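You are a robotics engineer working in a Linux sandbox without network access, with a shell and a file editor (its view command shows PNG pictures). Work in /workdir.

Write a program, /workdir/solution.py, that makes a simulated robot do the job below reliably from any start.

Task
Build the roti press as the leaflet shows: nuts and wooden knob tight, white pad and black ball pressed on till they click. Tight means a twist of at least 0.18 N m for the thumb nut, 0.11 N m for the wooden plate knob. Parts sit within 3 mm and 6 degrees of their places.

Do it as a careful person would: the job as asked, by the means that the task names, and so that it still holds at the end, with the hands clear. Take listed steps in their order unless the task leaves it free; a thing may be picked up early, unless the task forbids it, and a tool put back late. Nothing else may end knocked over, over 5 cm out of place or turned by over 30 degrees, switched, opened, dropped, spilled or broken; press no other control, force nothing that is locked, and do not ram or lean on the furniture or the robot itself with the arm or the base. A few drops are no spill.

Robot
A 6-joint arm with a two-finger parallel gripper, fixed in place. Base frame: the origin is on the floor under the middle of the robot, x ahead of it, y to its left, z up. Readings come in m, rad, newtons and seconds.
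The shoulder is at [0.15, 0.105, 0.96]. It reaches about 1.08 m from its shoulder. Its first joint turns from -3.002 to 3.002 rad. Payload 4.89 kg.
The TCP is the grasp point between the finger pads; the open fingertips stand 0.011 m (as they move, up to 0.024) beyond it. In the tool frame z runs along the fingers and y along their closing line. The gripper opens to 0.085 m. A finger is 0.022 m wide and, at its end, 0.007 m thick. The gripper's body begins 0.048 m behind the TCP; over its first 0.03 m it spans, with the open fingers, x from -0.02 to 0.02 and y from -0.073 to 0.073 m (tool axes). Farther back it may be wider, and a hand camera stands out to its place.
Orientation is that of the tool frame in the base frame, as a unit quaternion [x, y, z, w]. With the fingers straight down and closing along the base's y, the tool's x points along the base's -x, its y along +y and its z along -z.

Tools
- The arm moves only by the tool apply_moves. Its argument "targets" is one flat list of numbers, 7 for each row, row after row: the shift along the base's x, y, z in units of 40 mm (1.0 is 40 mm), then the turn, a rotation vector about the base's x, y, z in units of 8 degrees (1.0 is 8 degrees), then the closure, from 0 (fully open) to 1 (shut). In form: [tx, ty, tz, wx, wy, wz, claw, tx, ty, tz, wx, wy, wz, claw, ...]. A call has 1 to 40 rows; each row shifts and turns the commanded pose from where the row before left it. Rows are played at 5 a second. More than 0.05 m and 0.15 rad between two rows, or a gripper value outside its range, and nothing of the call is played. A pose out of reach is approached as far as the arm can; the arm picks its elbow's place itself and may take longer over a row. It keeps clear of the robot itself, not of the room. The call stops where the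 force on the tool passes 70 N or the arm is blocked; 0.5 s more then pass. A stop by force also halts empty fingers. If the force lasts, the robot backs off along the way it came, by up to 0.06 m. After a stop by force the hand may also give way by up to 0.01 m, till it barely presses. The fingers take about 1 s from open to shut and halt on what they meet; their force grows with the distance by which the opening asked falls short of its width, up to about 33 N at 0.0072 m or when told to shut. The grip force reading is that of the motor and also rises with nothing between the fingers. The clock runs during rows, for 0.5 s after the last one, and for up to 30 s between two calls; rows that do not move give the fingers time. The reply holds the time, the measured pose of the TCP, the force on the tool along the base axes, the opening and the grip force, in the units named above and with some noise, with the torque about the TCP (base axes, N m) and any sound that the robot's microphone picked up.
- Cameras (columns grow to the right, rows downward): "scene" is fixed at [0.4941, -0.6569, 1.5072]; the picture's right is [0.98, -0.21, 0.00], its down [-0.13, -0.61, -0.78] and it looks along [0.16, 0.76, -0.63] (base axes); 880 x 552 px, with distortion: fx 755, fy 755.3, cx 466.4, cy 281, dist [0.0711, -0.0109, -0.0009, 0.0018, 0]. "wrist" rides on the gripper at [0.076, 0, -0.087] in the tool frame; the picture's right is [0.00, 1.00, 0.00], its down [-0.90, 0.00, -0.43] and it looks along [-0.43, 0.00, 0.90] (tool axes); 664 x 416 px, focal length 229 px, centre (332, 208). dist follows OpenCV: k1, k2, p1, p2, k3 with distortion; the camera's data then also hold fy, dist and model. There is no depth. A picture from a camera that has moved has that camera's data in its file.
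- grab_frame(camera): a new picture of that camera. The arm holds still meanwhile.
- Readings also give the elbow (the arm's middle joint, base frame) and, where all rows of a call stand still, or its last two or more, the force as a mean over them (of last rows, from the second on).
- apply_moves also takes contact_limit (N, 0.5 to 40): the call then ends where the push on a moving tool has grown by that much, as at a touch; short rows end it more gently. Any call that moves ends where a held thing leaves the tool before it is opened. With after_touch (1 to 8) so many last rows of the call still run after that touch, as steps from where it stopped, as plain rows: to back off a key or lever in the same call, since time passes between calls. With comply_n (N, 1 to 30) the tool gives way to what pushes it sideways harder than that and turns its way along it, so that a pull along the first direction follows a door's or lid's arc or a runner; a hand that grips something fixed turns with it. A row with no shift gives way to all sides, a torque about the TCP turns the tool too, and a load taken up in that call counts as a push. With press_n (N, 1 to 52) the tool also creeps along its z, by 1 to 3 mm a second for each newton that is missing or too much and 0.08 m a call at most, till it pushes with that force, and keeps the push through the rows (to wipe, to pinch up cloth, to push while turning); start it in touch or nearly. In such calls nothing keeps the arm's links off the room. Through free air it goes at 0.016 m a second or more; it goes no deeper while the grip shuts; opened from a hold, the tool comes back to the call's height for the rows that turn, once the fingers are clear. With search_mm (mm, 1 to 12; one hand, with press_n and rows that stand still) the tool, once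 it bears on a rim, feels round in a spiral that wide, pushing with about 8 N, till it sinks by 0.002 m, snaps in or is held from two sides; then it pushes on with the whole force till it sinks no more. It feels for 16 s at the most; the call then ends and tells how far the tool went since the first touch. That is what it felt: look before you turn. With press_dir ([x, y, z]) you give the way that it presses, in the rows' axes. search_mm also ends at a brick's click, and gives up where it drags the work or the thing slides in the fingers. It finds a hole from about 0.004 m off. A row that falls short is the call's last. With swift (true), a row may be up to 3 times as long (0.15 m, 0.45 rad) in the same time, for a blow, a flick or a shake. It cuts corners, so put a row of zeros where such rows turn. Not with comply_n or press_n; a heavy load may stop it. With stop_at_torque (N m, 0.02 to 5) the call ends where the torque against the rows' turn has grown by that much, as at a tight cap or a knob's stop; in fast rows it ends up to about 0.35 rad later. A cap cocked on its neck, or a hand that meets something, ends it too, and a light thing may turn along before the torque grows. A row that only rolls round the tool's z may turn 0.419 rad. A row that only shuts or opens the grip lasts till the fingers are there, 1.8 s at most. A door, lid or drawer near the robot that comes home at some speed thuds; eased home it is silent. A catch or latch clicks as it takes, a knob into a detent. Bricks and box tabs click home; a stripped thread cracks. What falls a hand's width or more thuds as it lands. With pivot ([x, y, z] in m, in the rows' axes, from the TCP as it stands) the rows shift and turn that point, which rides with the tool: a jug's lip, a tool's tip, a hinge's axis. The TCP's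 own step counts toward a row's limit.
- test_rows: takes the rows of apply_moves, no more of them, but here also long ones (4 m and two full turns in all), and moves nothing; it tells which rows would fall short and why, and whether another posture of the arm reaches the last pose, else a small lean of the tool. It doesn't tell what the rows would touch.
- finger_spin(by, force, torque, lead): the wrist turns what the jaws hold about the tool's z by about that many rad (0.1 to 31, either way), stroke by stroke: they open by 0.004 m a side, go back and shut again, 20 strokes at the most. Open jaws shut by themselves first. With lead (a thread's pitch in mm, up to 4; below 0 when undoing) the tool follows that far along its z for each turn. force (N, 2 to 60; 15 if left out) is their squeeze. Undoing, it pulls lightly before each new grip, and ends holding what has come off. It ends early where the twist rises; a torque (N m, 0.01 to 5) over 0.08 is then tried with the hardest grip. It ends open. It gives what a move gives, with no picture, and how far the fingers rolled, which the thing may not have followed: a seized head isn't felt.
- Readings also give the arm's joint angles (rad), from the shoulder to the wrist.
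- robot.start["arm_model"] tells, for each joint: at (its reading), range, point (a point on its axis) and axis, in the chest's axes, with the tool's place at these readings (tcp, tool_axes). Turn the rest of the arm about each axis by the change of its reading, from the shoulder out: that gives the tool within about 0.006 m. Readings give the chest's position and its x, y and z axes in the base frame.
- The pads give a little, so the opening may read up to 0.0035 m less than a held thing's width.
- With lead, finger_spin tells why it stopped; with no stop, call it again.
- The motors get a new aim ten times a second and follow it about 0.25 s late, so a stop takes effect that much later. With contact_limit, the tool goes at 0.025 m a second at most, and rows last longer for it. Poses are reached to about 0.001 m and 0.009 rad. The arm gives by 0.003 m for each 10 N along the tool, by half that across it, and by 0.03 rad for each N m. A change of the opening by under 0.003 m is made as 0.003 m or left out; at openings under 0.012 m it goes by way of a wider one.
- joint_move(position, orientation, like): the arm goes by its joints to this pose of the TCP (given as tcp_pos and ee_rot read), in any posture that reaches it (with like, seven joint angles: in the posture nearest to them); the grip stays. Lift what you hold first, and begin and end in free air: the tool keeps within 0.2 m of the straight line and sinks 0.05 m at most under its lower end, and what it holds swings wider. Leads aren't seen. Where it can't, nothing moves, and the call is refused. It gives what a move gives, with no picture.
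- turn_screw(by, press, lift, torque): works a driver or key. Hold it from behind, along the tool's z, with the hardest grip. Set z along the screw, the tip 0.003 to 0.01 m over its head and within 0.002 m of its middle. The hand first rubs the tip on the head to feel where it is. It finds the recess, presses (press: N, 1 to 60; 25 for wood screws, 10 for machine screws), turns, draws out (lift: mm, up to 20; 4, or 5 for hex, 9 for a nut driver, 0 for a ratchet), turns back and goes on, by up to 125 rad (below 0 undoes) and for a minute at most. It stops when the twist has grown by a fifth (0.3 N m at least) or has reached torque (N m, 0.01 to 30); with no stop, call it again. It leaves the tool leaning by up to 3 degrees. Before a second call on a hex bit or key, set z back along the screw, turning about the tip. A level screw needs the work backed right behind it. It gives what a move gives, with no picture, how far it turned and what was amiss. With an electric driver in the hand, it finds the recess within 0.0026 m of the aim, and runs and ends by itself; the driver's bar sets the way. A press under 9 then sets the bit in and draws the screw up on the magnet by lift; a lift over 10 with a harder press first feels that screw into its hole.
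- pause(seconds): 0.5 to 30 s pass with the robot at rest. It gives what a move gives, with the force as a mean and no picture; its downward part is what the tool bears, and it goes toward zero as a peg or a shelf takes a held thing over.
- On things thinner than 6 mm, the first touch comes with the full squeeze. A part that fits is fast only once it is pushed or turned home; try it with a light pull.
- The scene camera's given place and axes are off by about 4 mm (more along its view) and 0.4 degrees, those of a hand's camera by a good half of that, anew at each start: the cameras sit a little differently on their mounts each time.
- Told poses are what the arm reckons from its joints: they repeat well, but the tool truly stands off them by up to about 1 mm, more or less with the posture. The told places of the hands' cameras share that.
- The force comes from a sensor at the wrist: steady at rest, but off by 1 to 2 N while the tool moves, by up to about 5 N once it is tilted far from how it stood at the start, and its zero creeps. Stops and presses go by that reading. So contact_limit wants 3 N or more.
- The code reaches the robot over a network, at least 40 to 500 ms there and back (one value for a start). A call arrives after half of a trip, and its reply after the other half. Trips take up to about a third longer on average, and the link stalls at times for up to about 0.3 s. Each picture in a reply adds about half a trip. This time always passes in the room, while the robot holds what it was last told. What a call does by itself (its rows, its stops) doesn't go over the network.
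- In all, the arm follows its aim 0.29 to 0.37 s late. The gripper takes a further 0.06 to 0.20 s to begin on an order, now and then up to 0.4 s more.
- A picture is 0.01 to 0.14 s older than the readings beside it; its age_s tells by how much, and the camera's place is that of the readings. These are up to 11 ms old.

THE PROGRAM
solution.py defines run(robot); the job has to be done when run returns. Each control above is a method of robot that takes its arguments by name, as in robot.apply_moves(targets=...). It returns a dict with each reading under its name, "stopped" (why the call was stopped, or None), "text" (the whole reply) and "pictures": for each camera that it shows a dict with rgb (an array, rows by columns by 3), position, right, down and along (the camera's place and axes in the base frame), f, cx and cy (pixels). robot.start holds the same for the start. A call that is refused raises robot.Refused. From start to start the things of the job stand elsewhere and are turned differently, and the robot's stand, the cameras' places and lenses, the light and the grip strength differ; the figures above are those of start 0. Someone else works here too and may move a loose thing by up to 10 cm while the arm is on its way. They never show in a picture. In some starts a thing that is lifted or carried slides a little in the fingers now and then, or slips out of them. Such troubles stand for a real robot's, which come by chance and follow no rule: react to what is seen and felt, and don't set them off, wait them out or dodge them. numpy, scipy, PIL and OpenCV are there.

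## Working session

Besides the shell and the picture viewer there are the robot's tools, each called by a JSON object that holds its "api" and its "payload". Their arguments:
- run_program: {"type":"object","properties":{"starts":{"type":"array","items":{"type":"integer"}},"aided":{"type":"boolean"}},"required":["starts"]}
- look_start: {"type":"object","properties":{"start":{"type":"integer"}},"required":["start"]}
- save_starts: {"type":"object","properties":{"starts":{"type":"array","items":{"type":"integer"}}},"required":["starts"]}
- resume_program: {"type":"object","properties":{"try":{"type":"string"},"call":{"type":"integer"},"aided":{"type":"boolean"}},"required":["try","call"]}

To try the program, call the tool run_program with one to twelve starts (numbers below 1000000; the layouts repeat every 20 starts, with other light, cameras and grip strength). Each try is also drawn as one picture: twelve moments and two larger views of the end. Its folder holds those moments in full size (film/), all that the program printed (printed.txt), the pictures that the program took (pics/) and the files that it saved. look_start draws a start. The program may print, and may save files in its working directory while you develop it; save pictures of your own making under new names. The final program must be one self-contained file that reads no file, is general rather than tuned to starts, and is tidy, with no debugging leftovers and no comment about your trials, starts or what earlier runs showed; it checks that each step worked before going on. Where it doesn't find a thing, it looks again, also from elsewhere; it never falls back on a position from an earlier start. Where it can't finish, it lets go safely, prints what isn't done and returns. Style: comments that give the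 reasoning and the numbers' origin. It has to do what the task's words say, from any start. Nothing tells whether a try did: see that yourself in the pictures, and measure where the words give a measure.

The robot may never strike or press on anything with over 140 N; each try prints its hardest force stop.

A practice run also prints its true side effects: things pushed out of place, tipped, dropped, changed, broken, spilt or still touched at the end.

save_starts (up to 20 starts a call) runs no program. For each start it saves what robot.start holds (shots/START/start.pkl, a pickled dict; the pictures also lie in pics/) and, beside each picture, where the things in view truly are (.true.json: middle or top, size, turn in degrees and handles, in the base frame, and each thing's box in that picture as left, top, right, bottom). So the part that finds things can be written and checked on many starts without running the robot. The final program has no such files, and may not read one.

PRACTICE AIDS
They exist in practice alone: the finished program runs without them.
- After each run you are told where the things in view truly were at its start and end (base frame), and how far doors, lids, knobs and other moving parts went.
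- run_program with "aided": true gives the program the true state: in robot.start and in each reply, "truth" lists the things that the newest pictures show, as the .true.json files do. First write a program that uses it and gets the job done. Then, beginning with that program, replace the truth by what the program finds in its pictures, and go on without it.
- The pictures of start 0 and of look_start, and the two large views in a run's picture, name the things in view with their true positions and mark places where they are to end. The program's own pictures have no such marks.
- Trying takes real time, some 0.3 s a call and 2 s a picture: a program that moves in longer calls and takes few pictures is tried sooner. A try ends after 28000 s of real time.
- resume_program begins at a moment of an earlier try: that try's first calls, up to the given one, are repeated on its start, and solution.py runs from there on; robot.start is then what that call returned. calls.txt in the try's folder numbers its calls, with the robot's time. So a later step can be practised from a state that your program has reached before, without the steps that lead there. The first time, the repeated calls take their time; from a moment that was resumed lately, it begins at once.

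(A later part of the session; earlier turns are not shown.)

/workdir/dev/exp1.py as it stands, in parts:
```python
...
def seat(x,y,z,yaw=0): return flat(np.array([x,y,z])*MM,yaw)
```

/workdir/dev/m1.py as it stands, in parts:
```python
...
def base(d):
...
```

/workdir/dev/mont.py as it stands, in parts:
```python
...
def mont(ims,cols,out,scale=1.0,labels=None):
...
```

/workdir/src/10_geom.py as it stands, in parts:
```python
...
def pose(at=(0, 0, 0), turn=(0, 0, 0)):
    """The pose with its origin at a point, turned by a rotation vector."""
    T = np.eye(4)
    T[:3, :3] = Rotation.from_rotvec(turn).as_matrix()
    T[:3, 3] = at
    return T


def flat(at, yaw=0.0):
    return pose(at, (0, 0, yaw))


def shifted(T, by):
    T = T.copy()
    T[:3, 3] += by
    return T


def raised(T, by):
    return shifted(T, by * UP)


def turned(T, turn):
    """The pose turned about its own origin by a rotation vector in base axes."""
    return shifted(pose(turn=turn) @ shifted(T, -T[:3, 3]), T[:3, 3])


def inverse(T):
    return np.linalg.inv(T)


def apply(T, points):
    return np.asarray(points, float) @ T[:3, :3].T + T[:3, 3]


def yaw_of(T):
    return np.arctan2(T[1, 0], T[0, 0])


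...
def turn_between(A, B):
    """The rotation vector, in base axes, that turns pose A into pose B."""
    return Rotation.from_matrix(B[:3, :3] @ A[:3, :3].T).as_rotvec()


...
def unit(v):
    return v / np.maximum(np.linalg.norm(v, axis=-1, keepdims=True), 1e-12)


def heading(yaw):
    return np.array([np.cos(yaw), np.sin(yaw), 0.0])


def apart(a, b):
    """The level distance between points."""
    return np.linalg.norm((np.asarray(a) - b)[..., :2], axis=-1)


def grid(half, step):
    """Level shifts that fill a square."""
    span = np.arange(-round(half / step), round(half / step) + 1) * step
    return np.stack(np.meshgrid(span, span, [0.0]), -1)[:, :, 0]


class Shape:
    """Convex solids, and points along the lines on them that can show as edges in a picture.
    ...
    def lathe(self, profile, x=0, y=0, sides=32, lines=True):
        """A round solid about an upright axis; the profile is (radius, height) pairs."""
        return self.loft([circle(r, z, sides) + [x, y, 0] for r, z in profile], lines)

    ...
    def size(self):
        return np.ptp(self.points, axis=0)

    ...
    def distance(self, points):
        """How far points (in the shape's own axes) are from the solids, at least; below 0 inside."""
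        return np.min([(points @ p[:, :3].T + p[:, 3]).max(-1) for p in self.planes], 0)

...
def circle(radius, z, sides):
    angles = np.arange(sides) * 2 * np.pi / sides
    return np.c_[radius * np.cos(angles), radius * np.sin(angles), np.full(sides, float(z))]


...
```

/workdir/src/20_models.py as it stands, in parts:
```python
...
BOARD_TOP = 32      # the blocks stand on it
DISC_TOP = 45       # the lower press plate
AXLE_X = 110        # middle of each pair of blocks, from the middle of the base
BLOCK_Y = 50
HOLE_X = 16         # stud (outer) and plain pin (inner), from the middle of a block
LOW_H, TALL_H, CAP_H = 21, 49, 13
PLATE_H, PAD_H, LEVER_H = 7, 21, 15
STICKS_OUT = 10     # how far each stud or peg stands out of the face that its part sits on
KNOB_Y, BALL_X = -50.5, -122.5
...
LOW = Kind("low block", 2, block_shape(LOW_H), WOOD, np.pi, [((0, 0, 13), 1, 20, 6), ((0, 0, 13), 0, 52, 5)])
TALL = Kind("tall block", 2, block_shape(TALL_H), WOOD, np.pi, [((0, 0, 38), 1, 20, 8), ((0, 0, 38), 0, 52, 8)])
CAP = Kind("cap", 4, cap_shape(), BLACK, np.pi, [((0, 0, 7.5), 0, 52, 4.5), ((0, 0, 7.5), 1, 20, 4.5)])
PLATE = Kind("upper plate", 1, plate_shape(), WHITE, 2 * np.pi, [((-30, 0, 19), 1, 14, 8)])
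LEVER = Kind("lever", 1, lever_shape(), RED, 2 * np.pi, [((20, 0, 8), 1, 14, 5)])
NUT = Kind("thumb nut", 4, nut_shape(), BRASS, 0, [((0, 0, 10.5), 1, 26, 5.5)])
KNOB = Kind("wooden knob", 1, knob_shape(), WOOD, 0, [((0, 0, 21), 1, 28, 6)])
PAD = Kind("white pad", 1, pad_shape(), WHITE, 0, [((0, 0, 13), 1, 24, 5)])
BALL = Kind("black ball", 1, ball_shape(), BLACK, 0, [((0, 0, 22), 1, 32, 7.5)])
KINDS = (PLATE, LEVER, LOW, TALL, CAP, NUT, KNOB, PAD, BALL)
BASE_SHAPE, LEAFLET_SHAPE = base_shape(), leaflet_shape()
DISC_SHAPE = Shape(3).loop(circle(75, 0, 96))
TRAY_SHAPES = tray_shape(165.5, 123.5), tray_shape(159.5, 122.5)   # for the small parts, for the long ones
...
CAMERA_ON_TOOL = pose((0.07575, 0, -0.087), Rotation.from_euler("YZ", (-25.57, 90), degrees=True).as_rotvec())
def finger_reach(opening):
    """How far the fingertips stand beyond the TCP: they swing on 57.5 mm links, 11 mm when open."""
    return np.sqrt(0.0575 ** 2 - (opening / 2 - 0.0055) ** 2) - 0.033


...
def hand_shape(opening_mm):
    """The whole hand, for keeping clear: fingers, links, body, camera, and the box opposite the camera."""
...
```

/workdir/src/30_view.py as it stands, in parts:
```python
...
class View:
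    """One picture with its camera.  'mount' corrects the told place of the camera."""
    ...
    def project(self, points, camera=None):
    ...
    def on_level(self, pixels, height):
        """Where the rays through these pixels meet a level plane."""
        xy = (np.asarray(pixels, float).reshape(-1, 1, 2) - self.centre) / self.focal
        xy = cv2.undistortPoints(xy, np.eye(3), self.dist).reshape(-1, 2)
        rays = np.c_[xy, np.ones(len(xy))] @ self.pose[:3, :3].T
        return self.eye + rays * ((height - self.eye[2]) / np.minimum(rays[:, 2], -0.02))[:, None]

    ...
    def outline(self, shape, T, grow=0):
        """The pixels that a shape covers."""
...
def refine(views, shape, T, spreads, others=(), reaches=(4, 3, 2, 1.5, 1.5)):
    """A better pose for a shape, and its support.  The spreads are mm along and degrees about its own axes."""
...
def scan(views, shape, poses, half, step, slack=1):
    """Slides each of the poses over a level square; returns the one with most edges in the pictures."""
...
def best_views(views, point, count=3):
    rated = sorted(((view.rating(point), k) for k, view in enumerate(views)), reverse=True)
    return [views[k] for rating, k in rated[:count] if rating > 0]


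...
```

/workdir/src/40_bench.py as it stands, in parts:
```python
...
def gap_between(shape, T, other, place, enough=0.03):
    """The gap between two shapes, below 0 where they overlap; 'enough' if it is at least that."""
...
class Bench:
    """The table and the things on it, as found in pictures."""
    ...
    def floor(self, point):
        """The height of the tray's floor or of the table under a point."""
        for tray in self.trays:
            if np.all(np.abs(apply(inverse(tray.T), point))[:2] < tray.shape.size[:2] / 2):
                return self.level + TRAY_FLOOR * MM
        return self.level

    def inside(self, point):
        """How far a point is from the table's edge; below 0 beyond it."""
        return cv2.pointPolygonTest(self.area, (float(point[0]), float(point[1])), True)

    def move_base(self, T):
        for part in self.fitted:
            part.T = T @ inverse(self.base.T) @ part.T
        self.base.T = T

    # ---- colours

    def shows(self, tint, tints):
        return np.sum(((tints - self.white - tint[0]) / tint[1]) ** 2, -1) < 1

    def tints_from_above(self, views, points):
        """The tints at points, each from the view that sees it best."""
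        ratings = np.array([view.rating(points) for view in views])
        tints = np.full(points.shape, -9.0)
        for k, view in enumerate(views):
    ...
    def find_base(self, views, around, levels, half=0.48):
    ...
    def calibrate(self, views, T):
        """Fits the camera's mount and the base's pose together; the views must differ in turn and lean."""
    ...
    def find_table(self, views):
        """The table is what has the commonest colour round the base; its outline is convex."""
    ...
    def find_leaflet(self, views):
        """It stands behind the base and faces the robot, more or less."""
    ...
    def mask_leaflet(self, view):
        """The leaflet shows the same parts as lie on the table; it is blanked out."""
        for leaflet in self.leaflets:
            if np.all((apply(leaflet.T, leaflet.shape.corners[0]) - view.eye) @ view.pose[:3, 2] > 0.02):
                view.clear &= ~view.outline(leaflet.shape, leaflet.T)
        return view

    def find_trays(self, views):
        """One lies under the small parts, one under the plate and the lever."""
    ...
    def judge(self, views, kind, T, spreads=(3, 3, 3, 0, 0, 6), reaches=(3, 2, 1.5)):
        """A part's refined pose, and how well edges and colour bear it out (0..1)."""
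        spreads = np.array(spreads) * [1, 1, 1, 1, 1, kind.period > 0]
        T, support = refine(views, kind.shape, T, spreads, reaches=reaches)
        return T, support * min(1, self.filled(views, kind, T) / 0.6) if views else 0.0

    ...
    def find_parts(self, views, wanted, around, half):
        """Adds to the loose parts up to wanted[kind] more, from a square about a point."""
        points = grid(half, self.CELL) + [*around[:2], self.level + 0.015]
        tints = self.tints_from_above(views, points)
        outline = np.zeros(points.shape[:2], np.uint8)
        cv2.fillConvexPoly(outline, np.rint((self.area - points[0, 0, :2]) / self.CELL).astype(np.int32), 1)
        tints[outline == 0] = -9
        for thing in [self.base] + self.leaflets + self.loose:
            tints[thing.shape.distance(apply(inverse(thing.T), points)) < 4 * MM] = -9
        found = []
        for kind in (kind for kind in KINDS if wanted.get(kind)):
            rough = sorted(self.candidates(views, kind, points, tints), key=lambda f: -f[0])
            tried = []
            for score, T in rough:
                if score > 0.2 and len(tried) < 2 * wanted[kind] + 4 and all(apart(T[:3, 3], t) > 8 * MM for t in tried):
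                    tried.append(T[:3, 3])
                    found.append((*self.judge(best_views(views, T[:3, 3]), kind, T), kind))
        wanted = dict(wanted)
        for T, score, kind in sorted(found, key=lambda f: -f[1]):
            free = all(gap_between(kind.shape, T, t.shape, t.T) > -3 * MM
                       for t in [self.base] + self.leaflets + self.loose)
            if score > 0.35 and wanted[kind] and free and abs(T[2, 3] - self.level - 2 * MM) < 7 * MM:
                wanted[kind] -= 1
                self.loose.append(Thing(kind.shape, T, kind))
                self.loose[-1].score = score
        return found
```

View /workdir/v/m.png

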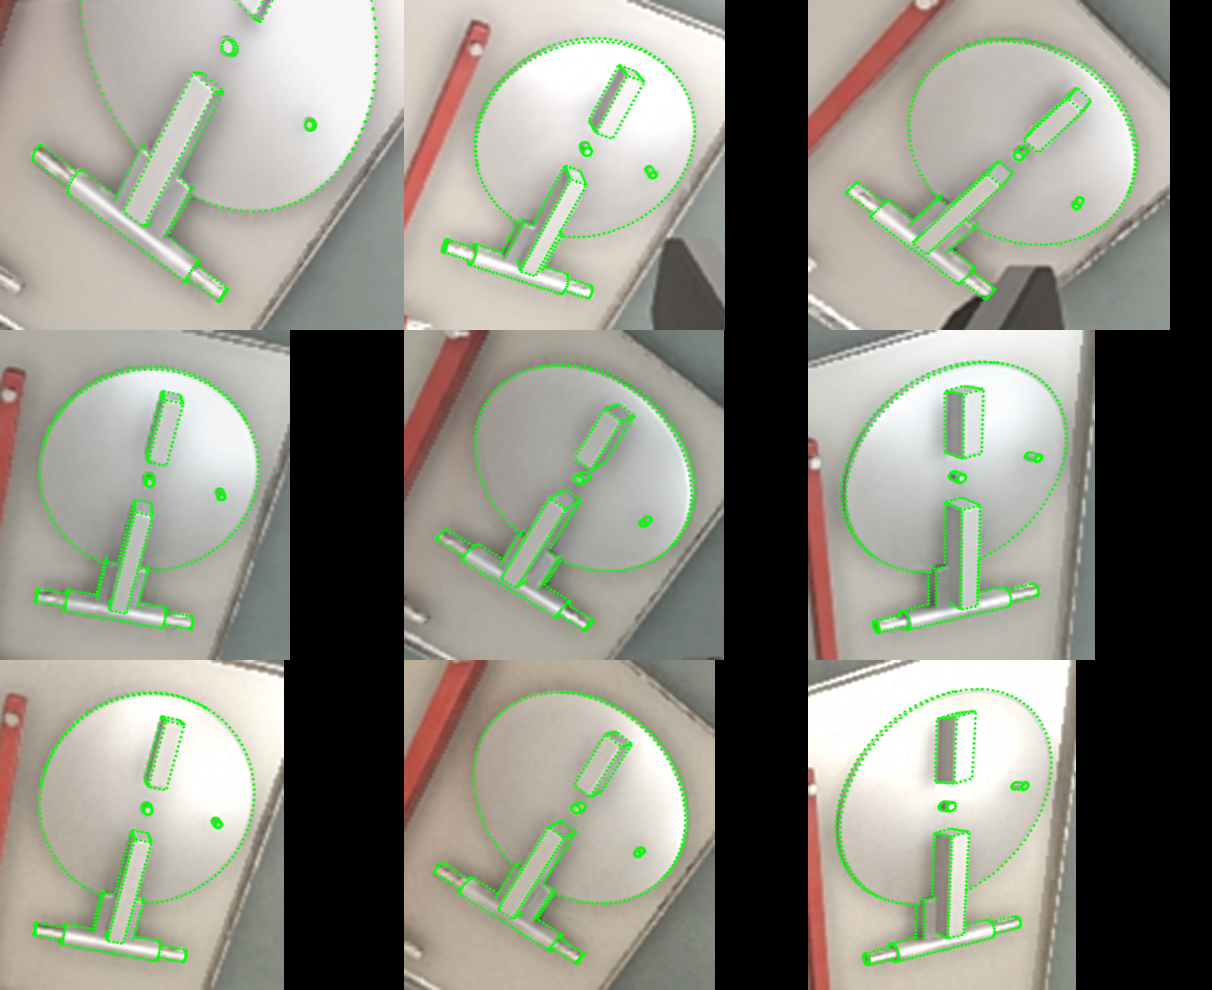

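```bash
cd /workdir; sed -i 's/abs(T\[2, 3\] - self.level - 2 \* MM) < 7 \* MM/abs(T[2, 3] - self.level - 3 * MM) < 9 * MM/' src/40_bench.py; python dev/t_survey.py 0 1 2 3 5 6
```

```text
0 [598.8 221.9 737.5 | 161.3 t0.0] 0.87 leaflet 0.67 17 2 [5.48 0.46 0.04 1.7  9.94 1.87]
   lever 0.86 1/2, tall 0.81 3/2, plate 0.73 2/3, nut 0.56 5/4
   rejected [(0.62, 'wooden knob'), (0.61, 'low block'), (0.6, 'low block'), (0.6, 'low block'), (0.55, 'cap')]
1 [496.9 224.4 737.3 | 35.4 t0.0] 0.90 leaflet 0.56 17 2 [6.73 0.33 0.03 1.96 9.91 1.59]
   plate 0.85 2/2, lever 0.84 2/1, knob 0.82 
   rejected [(0.67, 'lever'), (0.64, 'cap'), (0.63, 'cap'), (0.55, 'low block'), (0.52, 'wooden knob')]
2 [509.5 148.8 736.9 | 59.8 t0.0] 0.94 leaflet 0.65 17 2 [ 5.05  0.28  0.03  2.02 10.72  1.47]
   lever 0.80 2/2, plate 0.76 2/4
   rejected [(0.58, 'wooden knob'), (0.58, 'cap'), (0.57, 'wooden knob'), (0.57, 'lever'), (0.54, 'lever')]
3 [645.8 332.8 736.2 | -38.4 t0.0] 0.91 leaflet 0.59 17 2 [3.52 0.3  0.02 1.7  9.93 2.22]
   lever 0.81 2/3, plate 0.76 2/4
   rejected [(0.65, 'cap'), (0.59, 'wooden knob'), (0.58, 'cap'), (0.56, 'low block'), (0.54, 'low block')]
5 [643.7 249.9 738.6 | 51.0 t0.0] 0.89 leaflet 0.64 17 2 [4.7  0.32 0.03 1.84 9.56 2.05]
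   lever 0.90 1/2, plate 0.70 1/2
   rejected [(0.61, 'cap'), (0.58, 'low block'), (0.57, 'tall block'), (0.55, 'wooden knob'), (0.47, 'tall block')]
6 [528.5 210.0 735.2 | -39.9 t0.0] 0.92 leaflet 0.60 17 2 [4.59 0.29 0.03 1.7  9.68 1.89]
   lever 0.86 1/3, plate 0.82 2/4, nut 0.69 1/4
   rejected [(0.73, 'cap'), (0.59, 'cap'), (0.57, 'wooden knob'), (0.55, 'wooden knob'), (0.55, 'tall block')]
```

```bash
cd /workdir; cat > src/50_arm.py <<'E'


# ---------------------------------------------------------------- the arm

def pointing(at, facing, lean=0.0):
    """A tool pose with the fingers down, the camera looking along 'facing', the tips leant that way."""
    return pose(at, Rotation.from_euler("ZY", (facing, np.pi - lean)).as_rotvec())


def facing_of(tool):
    return np.arctan2(-tool[0, 1], tool[1, 1])


class Arm:
    """Moves, grips and pictures, all in the frame of the hand camera's told places."""

    SHOULDER = np.array([0.06, 0.0, 0.96])     # from the arm's model: on the first joint's axis
    UPPER, FORE = 0.425, 0.392                 # the two long links
    SIDE, WRIST, HAND = 0.1333, 0.0997, 0.242  # offset of the wrist beside the arm, its link, wrist to TCP
    THICK = 0.05                               # radius of forearm and wrist
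    ROLL = 173 * DEG                           # the last joint ends at 175 degrees

    def __init__(self, robot):
        self.robot = robot
        self.claw = 0.0
        self.mount = np.eye(4)
        self.offset = np.zeros(3)
        self.note(robot.start)

    def note(self, reply):
        self.reply = reply
        self.told = pose(reply["tcp_pos"], Rotation.from_quat(reply["ee_rot"]).as_rotvec())
        self.opening = reply["gripper_width"]
        return reply

    @property
    def tool(self):
        return shifted(self.told, self.offset)

    # ---- where it can go

    def outward(self, point):
        return np.arctan2(point[1] - self.SHOULDER[1], point[0] - self.SHOULDER[0])

    def posture(self, tool):
        """For a tool pose: the first joint, the last joint, and the wrist's bends from the hand back."""
        centre = tool[:3, 3] - self.HAND * tool[:3, 2]
        swing = self.outward(centre) - np.arcsin(min(1, self.SIDE / apart(centre, self.SHOULDER)))
        left = heading(swing + np.pi / 2)
        link = unit(np.cross(left, tool[:3, 2]))
        roll = np.arctan2(np.cross(link, tool[:3, 0]) @ tool[:3, 2], link @ tool[:3, 0])
        return swing, roll, [centre, centre + self.WRIST * link, centre + self.WRIST * link - self.SIDE * left]

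    def stretch(self, tool):
        """By how much a pose is too far away; the last 4 mm are left out, as the elbow locks there."""
        return np.linalg.norm(self.posture(tool)[2][-1] - self.SHOULDER) - (self.UPPER + self.FORE - 4 * MM)

    def reaches(self, tool):
        return abs(self.posture(tool)[1]) < self.ROLL and -0.66 < self.stretch(tool) < 0

    def within_reach(self, tool):
        """The pose, drawn towards the robot as far as need be."""
        for _ in range(5):
            if self.stretch(tool) > 0:
                tool = shifted(tool, -(self.stretch(tool) + MM) * heading(self.outward(tool[:3, 3])))
        return tool

    def spine(self, tool):
        """Points along the middle of wrist and forearm."""
        centre, bend, wrist = self.posture(tool)[2]
        span = np.linalg.norm(wrist - self.SHOULDER)
        along = unit(wrist - self.SHOULDER)
        foot = (self.UPPER ** 2 - self.FORE ** 2 + span ** 2) / (2 * span)
        elbow = self.SHOULDER + foot * along + np.sqrt(max(self.UPPER ** 2 - foot ** 2, 0)) * unit(UP - along[2] * along)
        chain = [centre + 0.08 * tool[:3, 2], centre, bend, wrist, elbow]
        return np.vstack([np.linspace(a, b, count) for a, b, count in zip(chain, chain[1:], (3, 4, 5, 12))])

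    def path(self, here, there, step):
        """Poses, one for each row, that turn the way round that the last joint allows."""
        (swing0, roll0, _), (swing1, roll1, _) = self.posture(here), self.posture(there)
        spin = (swing1 - roll1) - (swing0 - roll0)
        rest = turn_between(turned(here, spin * UP), there)
        shift = (there - here)[:3, 3]
        count = int(max(np.linalg.norm(shift) / step, (abs(spin) + np.linalg.norm(rest)) / 0.145)) + 1
        return [shifted(turned(turned(here, share * spin * UP), share * rest), share * shift)
                for share in np.arange(1, count + 1) / count]

    # ---- what it does

    def row(self, shift=(0, 0, 0), turn=(0, 0, 0)):
        return np.r_[np.array(shift) / 0.04, np.array(turn) / (8 * DEG), self.claw]

    def still(self, count):
        return [self.row()] * count

    def play(self, rows, **options):
        """Plays rows, 40 to a call; returns why they were stopped, or None."""
        for first in range(0, len(rows), 40):
            targets = [float(v) for row in rows[first:first + 40] for v in row]
            if self.note(self.robot.apply_moves(targets=targets, **options))["stopped"]:
                return self.reply["stopped"]
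        return None

    def move(self, *stations, step=0.04, rest=3, **options):
        """The arm follows 0.35 s late: a still row keeps each corner, three let it come to rest."""
        rows, here = [], self.tool
        for there in stations:
            rows += self.still(1 if rows else 0)
            for T in self.path(here, there, step):
                rows.append(self.row((T - here)[:3, 3], turn_between(here, T)))
                here = T
        return self.play(rows + self.still(rest), **options)

    def settle(self, target, tries=3):
        """The joints stick within about 0.7 mm of their aim, so the aim is nudged by what is missing."""
        tips = (0, 0, 0.03)
        for _ in range(tries):
            if apart(apply(target, tips), apply(self.tool, tips)) > 0.5 * MM:
                self.move(target, rest=1)

    def aim_fingers(self, opening):
        self.claw = float(np.clip(1 - opening / 0.085, 0, 1))

    def grip(self, opening, rest=0):
        self.aim_fingers(opening)
        self.play(self.still(1 + rest))

    def roll(self, angle):
        """Rows that turn the hand about its own axis; such rows may be 0.419 rad long."""
        count = int(abs(angle) / 0.41) + 1
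        return [self.row(turn=self.told[:3, 2] * angle / count)] * count

    def look(self):
        view = View(self.robot.grab_frame(camera="wrist")["pictures"]["wrist"], self.mount, self.opening)
        self.offset = (view.tool - self.told)[:3, 3]
        return view
E
python - <<'E'
s=open('/workdir/src/40_bench.py').read()
s=s.replace('''    # ---- colours
''','''    def gap(self, shape, T, things):
        """The least gap between a shape and some things, up to 0.03 m."""
        points = apply(T, shape.points[::4])
        near = [thing for thing in things if np.linalg.norm(points - thing.middle, axis=1).min()
                < np.linalg.norm(thing.shape.size) / 2 + 0.04]
        return min([gap_between(shape, T, thing.shape, thing.T) for thing in near], default=0.03)

    # ---- colours
''')
open('/workdir/src/40_bench.py','w').write(s)
E
cat > src/55_plan.py <<'E'


# ---------------------------------------------------------------- choosing grasps, spots and ways

class Seat:
    """Where a part belongs (mm), on the base or on the part of kind 'on', and how far it slides to get there."""

    def __init__(self, kind, at, slide, on=None, torque=None, clicks=False):
        self.kind, self.at, self.slide, self.on = kind, np.array(at) * MM, slide * MM, on
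        self.torque, self.clicks = torque, clicks


def leaflet_steps():
    """The leaflet's steps 2 to 11.  The torques are 1.4 times what counts as tight."""
    def pair(kind, x, z, slide, **more):
        return [Seat(kind, (x, y, z), slide, **more) for y in (BLOCK_Y, -BLOCK_Y)]

    def bearing(end, block, height, axle):
        top = BOARD_TOP + height
        return (pair(block, end * AXLE_X, BOARD_TOP, height + CAP_H + STICKS_OUT) + [axle]
                + pair(CAP, end * AXLE_X, top, CAP_H + STICKS_OUT)
                + pair(NUT, end * (AXLE_X + HOLE_X), top + CAP_H, STICKS_OUT, torque=0.25))

    return (bearing(-1, LOW, LOW_H, Seat(PLATE, (0, 0, DISC_TOP - 0.5), 8))
            + [Seat(KNOB, (0, KNOB_Y, PLATE_H), STICKS_OUT, on=PLATE, torque=0.16),
               Seat(PAD, (0, 0, PLATE_H), STICKS_OUT, on=PLATE, clicks=True)]
            + bearing(1, TALL, TALL_H, Seat(LEVER, (0, 0, DISC_TOP + PLATE_H + PAD_H), 8))
            + [Seat(BALL, (BALL_X, 0, LEVER_H), STICKS_OUT, on=LEVER, clicks=True)])


class Grasp:
    """'hold' is the part's pose in the tool's axes; 'above' takes the fingertips clear of its top."""

    def __init__(self, hold, width, opening, above, cost):
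        self.hold, self.width, self.opening, self.above, self.cost = hold, width, opening, above, cost

    def tool(self, T):
        return T @ inverse(self.hold)


class Planner:
    TIGHT, ROOMY = 1.5 * MM, 6 * MM   # gaps beside the fingers: the least (things are known to 1 mm), and ample

    def __init__(self, arm, bench):
        self.arm, self.bench = arm, bench
        self.failed = []   # tool poses at which the fingers met something unforeseen

    def room(self, tool, opening, things, held=None):
        """The least gap round hand, forearm and a held (shape, hold); the table is known well and counts 4 mm lower."""
        bodies = [(hand_shape(round(opening / MM)), tool)] + ([(held[0], tool @ held[1])] if held else [])
        spine = self.arm.spine(tool)
        gaps = [spine[:, 2].min() - Arm.THICK - self.bench.level]
        for shape, T in bodies:
            gaps += [apply(T, shape.points)[:, 2].min() - self.bench.level + 4 * MM, self.bench.gap(shape, T, things)]
        for thing in things:
            if gaps[0] < 0.14 or thing in self.bench.leaflets:   # all else is lower than that
                gaps.append(thing.shape.distance(apply(inverse(thing.T), spine)).min() - Arm.THICK)
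        return min(gaps)

    def shaft(self, tool, above, opening, things):
        """The least room on the way straight down to a pose; -1 if the arm does not reach."""
        if not (self.arm.reaches(tool) and self.arm.reaches(raised(tool, above))):
            return -1.0
        gap = 1.0
        for height in np.linspace(0, above, 3):
            if gap > 0:
                gap = min(gap, self.room(raised(tool, height), opening, things))
        return gap

    def others(self, part):
        return [thing for thing in self.bench.things() if thing is not part]

    # ---- grasps

    def grasps(self, kind, T, leans):
        """All grasps of an upright part, cheapest first: the hand should lean little and keep off its stop."""
        found = []
        top = apply(T, kind.shape.points)[:, 2].max()
        for rank, (at, axis, width, beyond) in enumerate(kind.grips):
            across = np.arctan2(T[1, axis], T[0, axis]) - np.pi / 2
            for facing in across + np.arange(0, 2 * np.pi - 0.01, np.pi if kind.period else 15 * DEG):
                for lean in np.array(leans) * DEG:
                    tool = pointing(apply(T, at), facing, lean) @ pose((0, 0, beyond - finger_reach(width)))
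                    # A leaning finger's lower corner has to stay 2.5 mm off the floor.
                    tips = apply(tool, (0, 0, finger_reach(width)))[2]
                    lack = max(0, T[2, 3] + 2.5 * MM - tips + 0.010 * abs(np.sin(lean)))
                    sideways = min(lack / abs(np.sin(lean)), 6 * MM) if lack else 0
                    tool = raised(shifted(tool, sideways * np.sign(tool[2, 0]) * tool[:3, 0]),
                                  lack - sideways * abs(np.sin(lean)))
                    cost = rank + abs(lean) / (10 * DEG) + (self.arm.posture(tool)[1] / np.pi) ** 2
                    above = top - tips + 0.012 + 0.010 * abs(np.sin(lean))
                    if not any(apart(tool[:3, 3], old[:3, 3]) < 4 * MM and np.linalg.norm(turn_between(tool, old)) < 0.4
                               for old in self.failed):
                        found += [Grasp(inverse(tool) @ T, width, width + spare * MM, above, cost + more)
                                  for spare, more in ((12, 0), (6, 2))]
        return sorted(found, key=lambda grasp: grasp.cost)

    def best(self, options, room_of):
        """The option for which cost and want of room add up least; each mm short of ample counts 1."""
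        best, least = None, np.inf
        for option in options:
            if option.cost < least:
                room = room_of(option)
                if room > self.TIGHT and option.cost + max(0, self.ROOMY - room) / MM < least:
                    best, least = option, option.cost + max(0, self.ROOMY - room) / MM
        return best

    def seat_pose(self, seat):
        carrier = next((part for part in self.bench.fitted if part.kind is seat.on), self.bench.base)
        return carrier, flat(apply(carrier.T, seat.at), yaw_of(carrier.T))

    def seating(self, seat, grasp):
        """How to turn the held part at its seat: (room, turn about the vertical)."""
        T, things = self.seat_pose(seat)[1], self.bench.things()
        found = []
        for turn in np.arange(0, 2 * np.pi - 0.01, seat.kind.period or 30 * DEG):
            tool = grasp.tool(turned(T, turn * UP))
            room = self.shaft(tool, seat.slide + 0.02, grasp.width + 8 * MM, things)
            roll = abs(self.arm.posture(tool)[1])
            found.append((min(room, self.ROOMY) - roll * MM / 2, room, turn))
        return max(found)[1:]

    def direct(self, part, T, seat):
        """An upright grasp of the part at pose T with which it can be seated as well."""
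        def room_of(grasp):
            room = self.shaft(grasp.tool(T), grasp.above, grasp.opening, self.others(part))
            return min(room, self.seating(seat, grasp)[0]) if room > self.TIGHT and part.kind.period else room

        return self.best(self.grasps(part.kind, T, [0]), room_of)

    def any_grasp(self, part, things=None):
        things = self.others(part) if things is None else things
        grasps = self.grasps(part.kind, part.T, [0] + [s * lean for lean in range(6, 61, 6) for s in (1, -1)])
        return self.best(grasps, lambda grasp: self.shaft(grasp.tool(part.T), grasp.above, grasp.opening, things))

    def in_the_way(self, part):
        """The loose parts but for which the part could be grasped."""
        grasp = self.any_grasp(part, [t for t in self.others(part) if t not in self.bench.loose])
        return [other for other in self.bench.loose if grasp and other is not part
                and self.shaft(grasp.tool(part.T), grasp.above, grasp.opening, [other]) <= self.TIGHT]

    def free_spot(self, part, grasp, seat=None, away_from=None):
        """A pose near by at which the part can be set down, and from which it can go to its seat."""
        bench, things = self.bench, self.others(part)
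        radius = np.linalg.norm(part.shape.size[:2]) / 2
        spots = (bench.base.T[:3, 3] + grid(0.6, 0.025)).reshape(-1, 3)
        spots = spots[np.abs(apart(spots, Arm.SHOULDER) - 0.59) < 0.25]
        if away_from is not None:
            spots = spots[apart(spots, away_from) > 0.2]
        for thing in things:
            spots = spots[thing.shape.distance(apply(inverse(thing.T), spots + 6 * MM * UP))
                          > part.shape.size[:2].min() / 2 + 0.015]
        here = part.T[:3, 3]
        for spot in spots[np.argsort(apart(spots, here) + 0.3 * apart(spots, bench.base.T[:3, 3]))][:250]:
            if bench.inside(spot) < radius + 0.03:
                continue
            for turn in np.array([0, 45, -45, 90, -90, 135, -135, 180]) * DEG:
                yaw = yaw_of(part.T) + self.arm.outward(spot) - self.arm.outward(here) + turn
                T = flat((*spot[:2], bench.floor(spot)), yaw)
                if (bench.gap(part.shape, T, things) > 0.015
                        and self.shaft(grasp.tool(T), grasp.above, grasp.width + 0.012, things) > self.ROOMY
                        and (seat is None or self.direct(part, T, seat))):
                    return T
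        return None

    # ---- ways

    def viewpoint(self, point, facing, height, opening, held):
        """A tool pose with the camera over a point, or as near over it as the arm gets."""
        outward = self.arm.outward(point)
        for rise in (0, 0.04, 0.1, 0.2):
            for way, lean in [(facing, 0), (facing + 0.3, 0), (facing - 0.3, 0)] + [(outward, a) for a in (0, 0.25, 0.5)]:
                tool = pointing(point + (height + rise) * UP, way, lean) @ pose(-CAMERA_ON_TOOL[:3, 3])
                tool = self.arm.within_reach(tool)
                x, y, depth = apply(inverse(tool @ CAMERA_ON_TOOL), point)
                # The fingers hide the picture's lower half.
                if (abs(x) < 0.6 * depth and -0.7 * depth < y < -0.03 * depth and self.arm.reaches(tool)
                        and self.room(tool, opening, self.bench.things(), held) > 0.012):
                    return tool
        return None

    def route(self, goal, opening, held):
        """Stations to a goal: straight for a short hop, else up, across and down, round or over the leaflet."""
        arm, here, things = self.arm, self.arm.tool, self.bench.things()

        def lifted(tool, clear):
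            tips = apply(tool, (0, 0, finger_reach(opening)))[2]
            lowest = min(tips, apply(tool @ held[1], held[0].points)[:, 2].min()) if held else tips
            return arm.within_reach(raised(tool, max(0, self.bench.level + clear - lowest)))

        def nearer(tool):
            far = apart(tool[:3, 3], Arm.SHOULDER)
            return shifted(tool, -np.clip(far - 0.4, 0, 0.15) * heading(arm.outward(tool[:3, 3])))

        # Loose parts are up to 0.053 m high, the press 0.123 m, the leaflet 0.257 m.  Things may have
        # been moved since they were seen, so a long way keeps above the press wherever it leads.
        short = apart(here[:3, 3], goal[:3, 3]) < 0.1
        options = [[goal], [lifted(here, 0.065), lifted(goal, 0.065), goal]] if short else []
        for clear in (0.135, 0.29):
            up, over = lifted(here, clear), lifted(goal, clear)
            options += [[up, over, goal], [up, nearer(up), nearer(over), over, goal]]
        ends = [min(0.01, self.room(tool, opening, things, held) - 2 * MM) for tool in (here, goal)]
        best, most = None, -8 * MM
        for stations in options:
            needs = [min(ends)] if len(stations) == 1 else [ends[0]] + [0.01] * (len(stations) - 2) + [ends[1]]
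            spare = min(self.room(tool, opening, things, held) - need
                        for a, b, need in zip([here] + stations, stations, needs) for tool in arm.path(a, b, 0.02))
            if spare > most:
                best, most = stations, spare
            if spare >= 0:
                break
        return best and [b for a, b in zip([here] + best, best) if not np.allclose(a, b, atol=1e-4) or b is goal]
E
cat > src/60_job.py <<'E'


# ---------------------------------------------------------------- the job

def trace(*words):
    pass


class Trouble(Exception):
    """A step did not go as it should; 'at' is where to look before it is tried again."""

    def __init__(self, what, at=None):
        super().__init__(what)
        self.at = at


class Job:
    def __init__(self, robot):
        self.robot = robot
        self.arm, self.bench = Arm(robot), Bench()
        self.plan = Planner(self.arm, self.bench)
        self.held = self.grasp = None
        self.steps, self.done = leaflet_steps(), 0
        self.fan = []   # tool poses that together see the whole table

    # ---- getting about

    def load(self):
        return self.held and (self.held.shape, self.grasp.hold)

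    def check(self, stopped=None):
        """Raises if the held part is gone or a move was cut short."""
        if self.held and self.arm.opening < self.grasp.width - 5 * MM:
            name, self.held = self.held.kind.name, None
            raise Trouble(f"the {name} slipped out of the fingers", self.arm.tool[:3, 3])
        if stopped:
            raise Trouble(f"a move was stopped: {stopped}", self.arm.tool[:3, 3])

    def go(self, goal):
        opening = max(self.arm.opening, 0.085 * (1 - self.arm.claw))
        stations = goal is not None and self.plan.route(goal, opening, self.load())
        if not stations:
            raise Trouble("there is no clear way")
        self.check(self.arm.move(*stations))

    def look(self):
        return self.bench.mask_leaflet(self.arm.look())

    def look_down(self, point, facing, height):
        opening = max(self.arm.opening, 0.085 * (1 - self.arm.claw))
        self.go(self.plan.viewpoint(point, facing, height, opening, self.load()))
        return self.look()

    # ---- finding things

    def ring(self, azimuth, radius, lean=0.0):
        """At this height the fingertips pass 0.06 m over the leaflet of a 0.74 m table."""
        return pointing(Arm.SHOULDER + radius * heading(azimuth) + 0.11 * UP, azimuth, lean)

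    def views_from(self, tools):
        views = []
        for tool in tools:
            self.check(self.arm.move(tool))
            views.append(self.look())
        return views

    def survey(self):
        """Finds base, table, leaflet, parts and trays, and on the way the hand camera's true mount."""
        arm, bench = self.arm, self.bench
        arm.move(raised(arm.tool, max(0, 1.07 - arm.tool[2, 3])), rest=0)
        # The fixed camera looks at the work, so its aim tells which way to turn first.
        scene = View(self.robot.start["pictures"]["scene"])
        aim = scene.on_level([scene.centre], 0.74)[0]
        self.fan = [self.ring(arm.outward(aim) + turn * DEG, 0.46) for turn in (-25, 0, 25, 50)]
        views = self.views_from(self.fan)
        T = bench.find_base(views, aim, [0.74], 0.36)
        if T is None:
            more = [self.ring(arm.outward(aim) + turn * DEG, 0.46) for turn in (75, 37, 12, -12, -50)]
            self.fan, views = self.fan + more, views + self.views_from(more)
            T = bench.find_base(views, aim, [0.70, 0.72, 0.74, 0.76, 0.78], 0.6)
        if T is None:
            raise Trouble("the base was not found")
        bench.calibrate(views, T)
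        trace('leaflet', bench.find_leaflet(views))
        # Turning the hand shows the mount's sideways error, leaning it the error along the fingers.
        centre, outward = bench.base.T[:3, 3] + 0.045 * UP, arm.outward(bench.base.T[:3, 3])
        close = []
        for turn, lean, ahead in ((-100, 0, 0), (0, 25, -0.11), (0, -25, 0.05), (90, 0, 0)):
            eye = centre + 0.23 * UP + ahead * heading(outward)
            tool = pointing(eye, outward + turn * DEG, lean * DEG) @ pose(-CAMERA_ON_TOOL[:3, 3])
            while self.plan.room(tool, 0.085, bench.things()) < 0.025:
                tool = raised(tool, 0.02)
            self.go(arm.within_reach(tool))
            close.append(self.look())
        arm.mount, support = bench.calibrate(close + views, bench.base.T)
        trace('base', bench.base.T, support, 'mount', arm.mount[:3, 3] * 1e3)
        trace('leaflet', bench.find_leaflet(views))
        bench.find_table([bench.mask_leaflet(view) for view in views])
        outer = [self.ring(outward + turn * DEG, 0.73, 15 * DEG) for turn in (36, 18, 0, -15, -30, -45)]
        outer = [tool for tool in outer if bench.inside(tool[:3, 3]) > -0.08]
        self.go(outer[0])
        self.fan, views = self.fan + outer, views + [self.look()] + self.views_from(outer[1:])
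        bench.find_table(views)
        self.take_stock(views, centre, 0.8)
        bench.find_trays(views)
        trace('trays', *[t.T for t in bench.trays])

    def missing(self):
        have = [part.kind for part in self.bench.loose + self.bench.fitted + [self.held] if part]
        return {kind: kind.count - have.count(kind) for kind in KINDS if have.count(kind) < kind.count}

    def take_stock(self, views, around, half):
        """Forgets the loose parts that are not where they were, and looks for all that are missing."""
        bench = self.bench
        for part in list(bench.loose):
            seeing = best_views(views, part.middle)
            if len(seeing) > 1 and np.abs(part.middle - around)[:2].max() < half - 0.04:
                part.T, score = bench.judge(seeing, part.kind, part.T)
                if score < 0.55:
                    bench.loose.remove(part)
        bench.find_parts(views, self.missing(), around, half)
        trace('stock', *[f'{p.kind.name}:{p.score:.2f}' for p in bench.loose if p.score < 0.8], 'missing', [k.name for k in self.missing()])

    def look_again(self, at):
        """Looks from three sides round a point; if parts are missing then, over the whole table."""
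        if not self.held:
            self.arm.aim_fingers(0.085)
        if at is not None:
            at, outward = np.r_[at[:2], self.bench.level], self.arm.outward(at)
            views = [self.look_down(at + 0.07 * heading(outward + turn * DEG), outward, 0.28) for turn in (-90, 180, 90)]
            self.find_base_again(views)
            self.take_stock(views, at, 0.22)
        if at is None or self.missing():
            self.go(self.fan[0])
            views = [self.look()] + self.views_from(self.fan[1:])
            self.find_base_again(views)
            self.take_stock(views, self.bench.base.T[:3, 3], 0.8)
            self.bench.find_trays(views)

    def fit_base(self, views, T, spreads, reaches=(4, 3, 2, 1.5, 1.5)):
        hiding = [(part.shape, T @ inverse(self.bench.base.T) @ part.T) for part in self.bench.fitted]
        hiding += [(self.held.shape, views[0].tool @ self.grasp.hold)] if self.held and len(views) == 1 else []
        return refine(views, BASE_SHAPE, T, spreads, hiding, reaches)

    def find_base_again(self, views):
        """The base is loose too, and may have been pushed."""
        bench = self.bench
        views = best_views(views, bench.base.middle)
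        if len(views) > 1:
            T, support = self.fit_base(views, bench.base.T, (3, 3, 0, 0, 0, 2))
            if support < 0.5:
                poses = [turned(bench.base.T, turn * DEG * UP) for turn in range(-45, 46, 3)]
                found = self.fit_base(views, scan(views, BASE_SHAPE, poses, 0.13, 5 * MM, 2)[1], (5, 5, 0, 0, 0, 3))
                T, support = max(found, (T, support), key=lambda f: f[1])
            trace('base again', T, support)
            if support > 0.4:
                bench.move_base(T)

    # ---- taking and setting down

    def pick(self, part, choose):
        """Takes a part with the grasp that choose() gives for it."""
        arm, bench, kind = self.arm, self.bench, part.kind
        grasp = choose()
        arm.aim_fingers(max(grasp.opening, 0.045))
        # The whole part has to be in the picture, or a long one's place along itself stays unknown.
        facing, length = facing_of(grasp.tool(part.T)), part.shape.size.max()
        overhead = self.look_down(part.middle - 0.1 * length * heading(facing), facing, max(0.17, 1.2 * length))
        poses = [turned(part.T, turn * DEG * UP) for turn in ((0, -4, 4) if kind.period else (0,))]
        T = scan([overhead], kind.shape, poses, 0.008, 2 * MM)[1]
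        T, score = bench.judge([overhead], kind, T, (3, 3, 0, 0, 0, 4))
        trace('overhead', kind.name, T, score, (T - part.T)[:3, 3] * 1e3)
        if score < 0.5:
            bench.loose.remove(part)
            raise Trouble(f"the {kind.name} is no longer where it was", part.middle)
        moved, part.T = apart(T[:3, 3], part.T[:3, 3]) > 2 * MM, T
        grasp = choose() if moved else grasp
        if grasp is None:
            raise Trouble(f"the {kind.name} has been moved", part.middle)
        arm.aim_fingers(grasp.opening)
        self.go(raised(grasp.tool(T), grasp.above))
        # Two views that far apart give the height as well.
        part.T, score = bench.judge([overhead, self.look()], kind, T, (2, 2, 3, 0, 0, 3), (5, 3, 2, 1.5, 1.5))
        trace('both', part.T, score, 'over floor', (part.T[2, 3] - bench.floor(part.middle)) * 1e3)
        tool = grasp.tool(part.T)
        arm.move(raised(tool, grasp.above - 6 * MM), tool, rest=0, contact_limit=6)
        if (arm.tool - tool)[2, 3] > 3 * MM:
            self.plan.failed.append(tool)
            arm.move(raised(tool, grasp.above), rest=0)
            raise Trouble(f"the fingers met something beside the {kind.name}", part.middle)
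        arm.grip(0, rest=2)
        if abs(arm.opening - grasp.width) > 4 * MM:
            arm.grip(grasp.opening)
            arm.move(raised(tool, grasp.above), rest=0)
            raise Trouble(f"the fingers did not shut on the {kind.name}", part.middle)
        view = self.look()
        along = 2 if length < 0.1 else 0.3
        T, support = refine([view], kind.shape, part.T, (along, 2, 0, 0, 0, 3 * (kind.period > 0)))
        grasp.hold = inverse(view.tool) @ T
        trace('gripped', (T - part.T)[:3, 3] * 1e3, support, 'hold', grasp.hold[:3, 3] * 1e3)
        bench.loose.remove(part)
        self.held, self.grasp = part, grasp
        self.check(arm.move(raised(arm.tool, min(grasp.above, 0.025)), step=0.015, rest=0))

    def let_go(self, spare=8 * MM):
        """Opens and rises clear of the part, which keeps the pose that it has in the hand."""
        part, self.held = self.held, None
        part.T = self.arm.tool @ self.grasp.hold
        self.arm.grip(self.grasp.width + spare)
        self.arm.move(self.arm.within_reach(raised(self.arm.tool, self.grasp.above + 0.01)), step=0.02)
        return part

    def set_down(self, seat=None, away_from=None):
        """Sets the held part on a free spot."""
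        part, grasp = self.held, self.grasp
        part.T = self.arm.tool @ grasp.hold
        T = self.plan.free_spot(part, grasp, seat, away_from)
        T = self.plan.free_spot(part, grasp) if T is None else T
        if T is None:
            raise Trouble("there is no free spot")
        trace('set down', part.kind.name, T)
        tool = grasp.tool(T)
        self.go(raised(tool, 0.02))
        self.arm.move(raised(tool, -0.01), rest=0, contact_limit=5)
        self.check()
        trace('touch', (self.arm.tool - tool)[:3, 3] * 1e3)
        if (self.arm.tool - tool)[2, 3] > 0.012:
            self.arm.move(raised(tool, 0.04), rest=0)
            raise Trouble("something lies on the spot", T[:3, 3])
        self.let_go(0.012)
        part.T = flat((*part.T[:2, 3], T[2, 3]), yaw_of(part.T))
        self.bench.loose.append(part)

    def shift(self, part, seat=None, away_from=None, depth=0):
        """Moves a part to a better spot, or, if it is hemmed in, first the one that is in the way."""
        if self.plan.any_grasp(part):
            self.pick(part, lambda: self.plan.any_grasp(part))
            return self.set_down(seat, away_from)
        blockers = self.plan.in_the_way(part)
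        if not blockers or depth > 2:
            self.plan.failed.clear()
            raise Trouble(f"the {part.kind.name} cannot be grasped", part.middle)
        self.shift(blockers[0], next(s for s in self.steps[::-1] if s.kind is blockers[0].kind), part.middle, depth + 1)

    def fetch(self, seat):
        """Takes a part for the seat; one that the upright hand cannot get at is first brought nearer."""
        for _ in range(5):
            parts = sorted((part for part in self.bench.loose if part.kind is seat.kind),
                           key=lambda part: apart(part.middle, Arm.SHOULDER))
            if not parts:
                raise Trouble(f"no {seat.kind.name} is in sight")
            for part in parts:
                if self.plan.direct(part, part.T, seat):
                    return self.pick(part, lambda: self.plan.direct(part, part.T, seat))
            self.shift(next((part for part in parts if self.plan.any_grasp(part)), parts[0]), seat)
        raise Trouble(f"no {seat.kind.name} can be grasped upright")

    # ---- fitting

    def aim(self, seat):
        """Looks straight down on the seat; returns the pose that the held part has to get."""
        bench, grasp, kind = self.bench, self.grasp, seat.kind
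        room, turn = self.plan.seating(seat, grasp)
        carrier, T = self.plan.seat_pose(seat)
        hover = raised(grasp.tool(turned(T, turn * UP)), seat.slide + 0.025)
        height = (hover @ CAMERA_ON_TOOL)[2, 3] - T[2, 3]
        point = T[:3, 3] + (0.05 * heading(facing_of(hover)) * -1 if kind in (PLATE, LEVER) else 0)
        view = self.look_down(point, facing_of(hover), max(height, 0.17))
        # The part in the hand.
        before = view.tool @ grasp.hold
        along = 1 if kind.shape.size.max() < 0.1 else 0.3
        now, support = refine([view], kind.shape, before, (along, 1, 0, 0, 0, kind.period > 0), reaches=(6, 4, 3, 2, 1.5, 1.5))
        free, support2 = refine([view], kind.shape, before, (along, 1, 3, 3, 3, kind.period > 0), reaches=(6, 4, 3, 2, 1.5, 1.5))
        trace('in hand', ((inverse(view.tool) @ now) - grasp.hold)[:3, 3] * 1e3, support, 'free', ((inverse(view.tool) @ free) - grasp.hold)[:3, 3] * 1e3,
              np.degrees(view.tool[:3, :3].T @ turn_between(before, free)), support2)
        if apart(now[:3, 3], before[:3, 3]) > 1.2 * MM or support < 0.45:
            self.set_down(seat)
            raise Trouble(f"the {kind.name} has slid in the fingers", bench.loose[-1].middle)
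        grasp.hold = inverse(view.tool) @ now
        # The base, then the part that carries the seat, then what is nearest to the seat.
        B, support = self.fit_base([view], bench.base.T, (2, 2, 0, 0, 0, 0.7), (6, 4, 3, 2, 1.5))
        trace('base', B, support)
        if support < 0.35:
            raise Trouble("the base is no longer where it was", bench.base.middle)
        bench.move_base(B)
        hiding = [(kind.shape, now)] + [(part.shape, part.T) for part in bench.fitted if part is not carrier]
        if seat.on:
            carrier.T, support = refine([view], carrier.shape, carrier.T, (0.7, 2, 0, 0, 0, 0.7), hiding)
            trace('carrier', inverse(B) @ carrier.T, support)
        T = self.plan.seat_pose(seat)[1]
        if kind not in (PLATE, LEVER):
            view.clear &= view.outline(NEAR_SEAT, T)
            local, support = refine([view], carrier.shape, carrier.T, (0.7, 0.7, 0, 0, 0, 0), hiding, (2, 1.5, 1.5))
            trace('local', (local - carrier.T)[:3, 3] * 1e3, support)
            T = shifted(T, (local - carrier.T)[:3, 3])
        return turned(T, turn * UP)

    def height_over(self, T):
        return (self.arm.tool @ self.grasp.hold)[2, 3] - T[2, 3]

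    def lower_onto(self, seat, T):
        """Lowers the held part onto its studs, feeling round for them if it lands on top."""
        arm, tool = self.arm, self.grasp.tool(T)
        # A thread takes hold 6 mm over the seat and a snap 2 mm over it; a miss stops at the stud's top.
        home = 7.5 * MM if seat.torque else 4.5 * MM if seat.clicks else 2.5 * MM
        self.go(raised(tool, seat.slide + 4 * MM))
        arm.settle(raised(tool, seat.slide + 4 * MM))
        arm.move(raised(tool, -3 * MM), rest=0, contact_limit=4 if seat.kind.period == 0 else 6)
        trace('touch', (arm.tool @ self.grasp.hold - T)[:3, 3] * 1e3)
        for _ in range(2):
            self.check()
            if self.height_over(T) > home and seat.kind not in (PLATE, LEVER):
                arm.play(arm.still(5), press_n=10, search_mm=3)
                trace('search', (arm.tool @ self.grasp.hold - T)[:3, 3] * 1e3)
        self.check()
        if self.height_over(T) > home:
            arm.move(raised(arm.tool, seat.slide + 0.01 - self.height_over(T)), step=0.01, rest=0)
            raise Trouble(f"the {seat.kind.name} did not go on")

    def screw(self, seat, T):
        """Runs the part down its thread in long strokes of the wrist, then tightens it."""
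        arm, width = self.arm, self.grasp.width
        centre = (arm.tool @ self.grasp.hold)[:3, 3]
        if apart(centre, T[:3, 3]) < 1.2 * MM:
            centre[:2] = T[:2, 3]
        # The hand lets go and centres itself on the stud, or it would drag the press round as it turns.
        arm.grip(width + 8 * MM)
        tool = pointing(centre + np.linalg.norm(self.grasp.hold[2, 3]) * UP, facing_of(arm.tool))
        arm.move(tool, rest=1)
        arm.settle(tool)
        # Each thread is six turns long at 1 mm a turn; the last half turn is left to finger_spin.
        left = 5.5 * 2 * np.pi
        while left > 0.1:
            start = arm.reply["joint angles"][-1]
            stroke = min(left, 2 * (Arm.ROLL - 0.05))
            arm.play(arm.roll(-(Arm.ROLL - 0.05) - start) + [arm.row(-UP * MM * stroke / (2 * np.pi))])
            start = arm.reply["joint angles"][-1]
            arm.grip(width - 3 * MM)
            stopped = arm.play(arm.roll(stroke), stop_at_torque=0.12)
            left -= arm.reply["joint angles"][-1] - start
            arm.grip(width + 8 * MM)
            if stopped:
                break
        arm.play(arm.roll(-0.8 - arm.reply["joint angles"][-1]))
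        for _ in range(4):
            reply = arm.note(self.robot.finger_spin(by=12.0, torque=seat.torque, lead=1.0))
            if reply["stopped"] or "twist" in reply["text"]:
                break
        trace('screwed', left, (arm.tool @ self.grasp.hold - T)[:3, 3] * 1e3)
        if "torque asked" not in reply["text"]:
            raise Trouble(f"the {seat.kind.name} did not get tight")

    def press(self, seat, T):
        """Pushes the part home till it clicks."""
        for force in (20, 32, 45):
            self.arm.play(self.arm.still(8), press_n=force)
            trace('pressed', force, (self.arm.tool @ self.grasp.hold - T)[:3, 3] * 1e3)
            if "click" in self.arm.reply["text"]:
                break

    def fit(self, seat):
        bench = self.bench
        if not self.held:
            self.fetch(seat)
        T = self.aim(seat)
        self.lower_onto(seat, T)
        if seat.torque:
            part, self.held = self.held, None
            self.screw(seat, T)
            self.held = part
        if seat.clicks:
            self.press(seat, T)
        part = self.let_go()
        long = seat.kind in (PLATE, LEVER)
        view = self.look_down(T[:3, 3], facing_of(self.arm.tool), 0.3) if long else self.look()
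        part.T, score = bench.judge([view], part.kind, T, (3, 3, 0, 0, 0, 2), (6, 4, 3, 2, 1.5))
        trace('placed', (inverse(T) @ part.T)[:3, 3] * 1e3, np.degrees(yaw_of(inverse(T) @ part.T)), score)
        bench.fitted.append(part)

    def build(self):
        self.survey()
        troubles = 0
        while self.done < len(self.steps):
            trace('=== step', self.done, self.steps[self.done].kind.name)
            try:
                self.fit(self.steps[self.done])
                self.done, troubles = self.done + 1, 0
            except Trouble as trouble:
                print(f"step {self.done}: {trouble}")
                trace('TROUBLE', trouble)
                troubles += 1
                if troubles > 3:
                    raise
                if trouble.at is not None or not self.held:
                    self.look_again(trouble.at)


def run(robot):
    job = Job(robot)
    try:
        job.build()
    except Trouble as trouble:
        print("not finished:", trouble)
    job.look_down(job.bench.base.middle, job.arm.outward(job.bench.base.middle), 0.25)
E
python - <<'E'
s=open('/workdir/src/20_models.py').read()
s=s.replace("DISC_SHAPE =","NEAR_SEAT = Shape().lathe([(45, 0), (45, 50)], sides=12, lines=False)\nDISC_SHAPE =")
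open('/workdir/src/20_models.py','w').write(s)
E
cat > /tmp/a.py <<'E'
__name__='x'
exec(open('/workdir/dev/t_survey.py').read())
ims=[]
for s,box in ((0,(60,0,400,390)),(9,(540,0,720,180)),(6,(540,0,740,180))):
    st=pickle.load(open(f'shots/{s}/start.pkl','rb')); v=View(st['pictures']['scene'])
    class R: start=st
    a=Arm(R); im=(255*(v.rgb/255)**0.6).astype(np.uint8); k=3 if s else 1.6; im=cv2.resize(im[box[1]:box[3],box[0]:box[2]],None,fx=k,fy=k)
    for c in hand_shape(85).corners: cv2.polylines(im,[cv2.convexHull(((v.project(apply(a.tool,c))-box[:2])*k).astype(np.int32))],True,(0,255,0))
    for p in a.spine(a.tool): cv2.circle(im,tuple(((v.project(p)-box[:2])*k).astype(int)),int(k*0.05*755/np.linalg.norm(p-v.eye)),(255,0,0))
    ims.append(im); print(a.posture(a.tool)[:2],st['joint angles'],a.spine(a.tool)[-1],st['elbow'],len(hand_shape(85).points))
mont(ims,3,'v/m.png',0.85)
E
python /tmp/a.py
```

```text
(np.float64(-0.7092435606963463), np.float64(-0.7092435606963463)) [-0.71, -0.258, 0.0, 1.958, 1.7, 1.571, -0.71] [-0.02  0.07  1.37] [-0.0181, 0.076, 1.3708] 1082
(np.float64(-0.13574260804229463), np.float64(-0.13574260804229463)) [-0.138, 0.054, 0.0, 1.873, 1.927, 1.571, -0.138] [ 0.08 -0.    1.38] [0.0842, 0.004, 1.384] 1082
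(np.float64(-0.17409687406539875), np.float64(-0.17009654196255816)) [-0.176, 0.028, 0.0, 1.854, 1.88, 1.571, -0.173] [ 0.07 -0.    1.38] [0.0728, 0.005, 1.385] 1082
```

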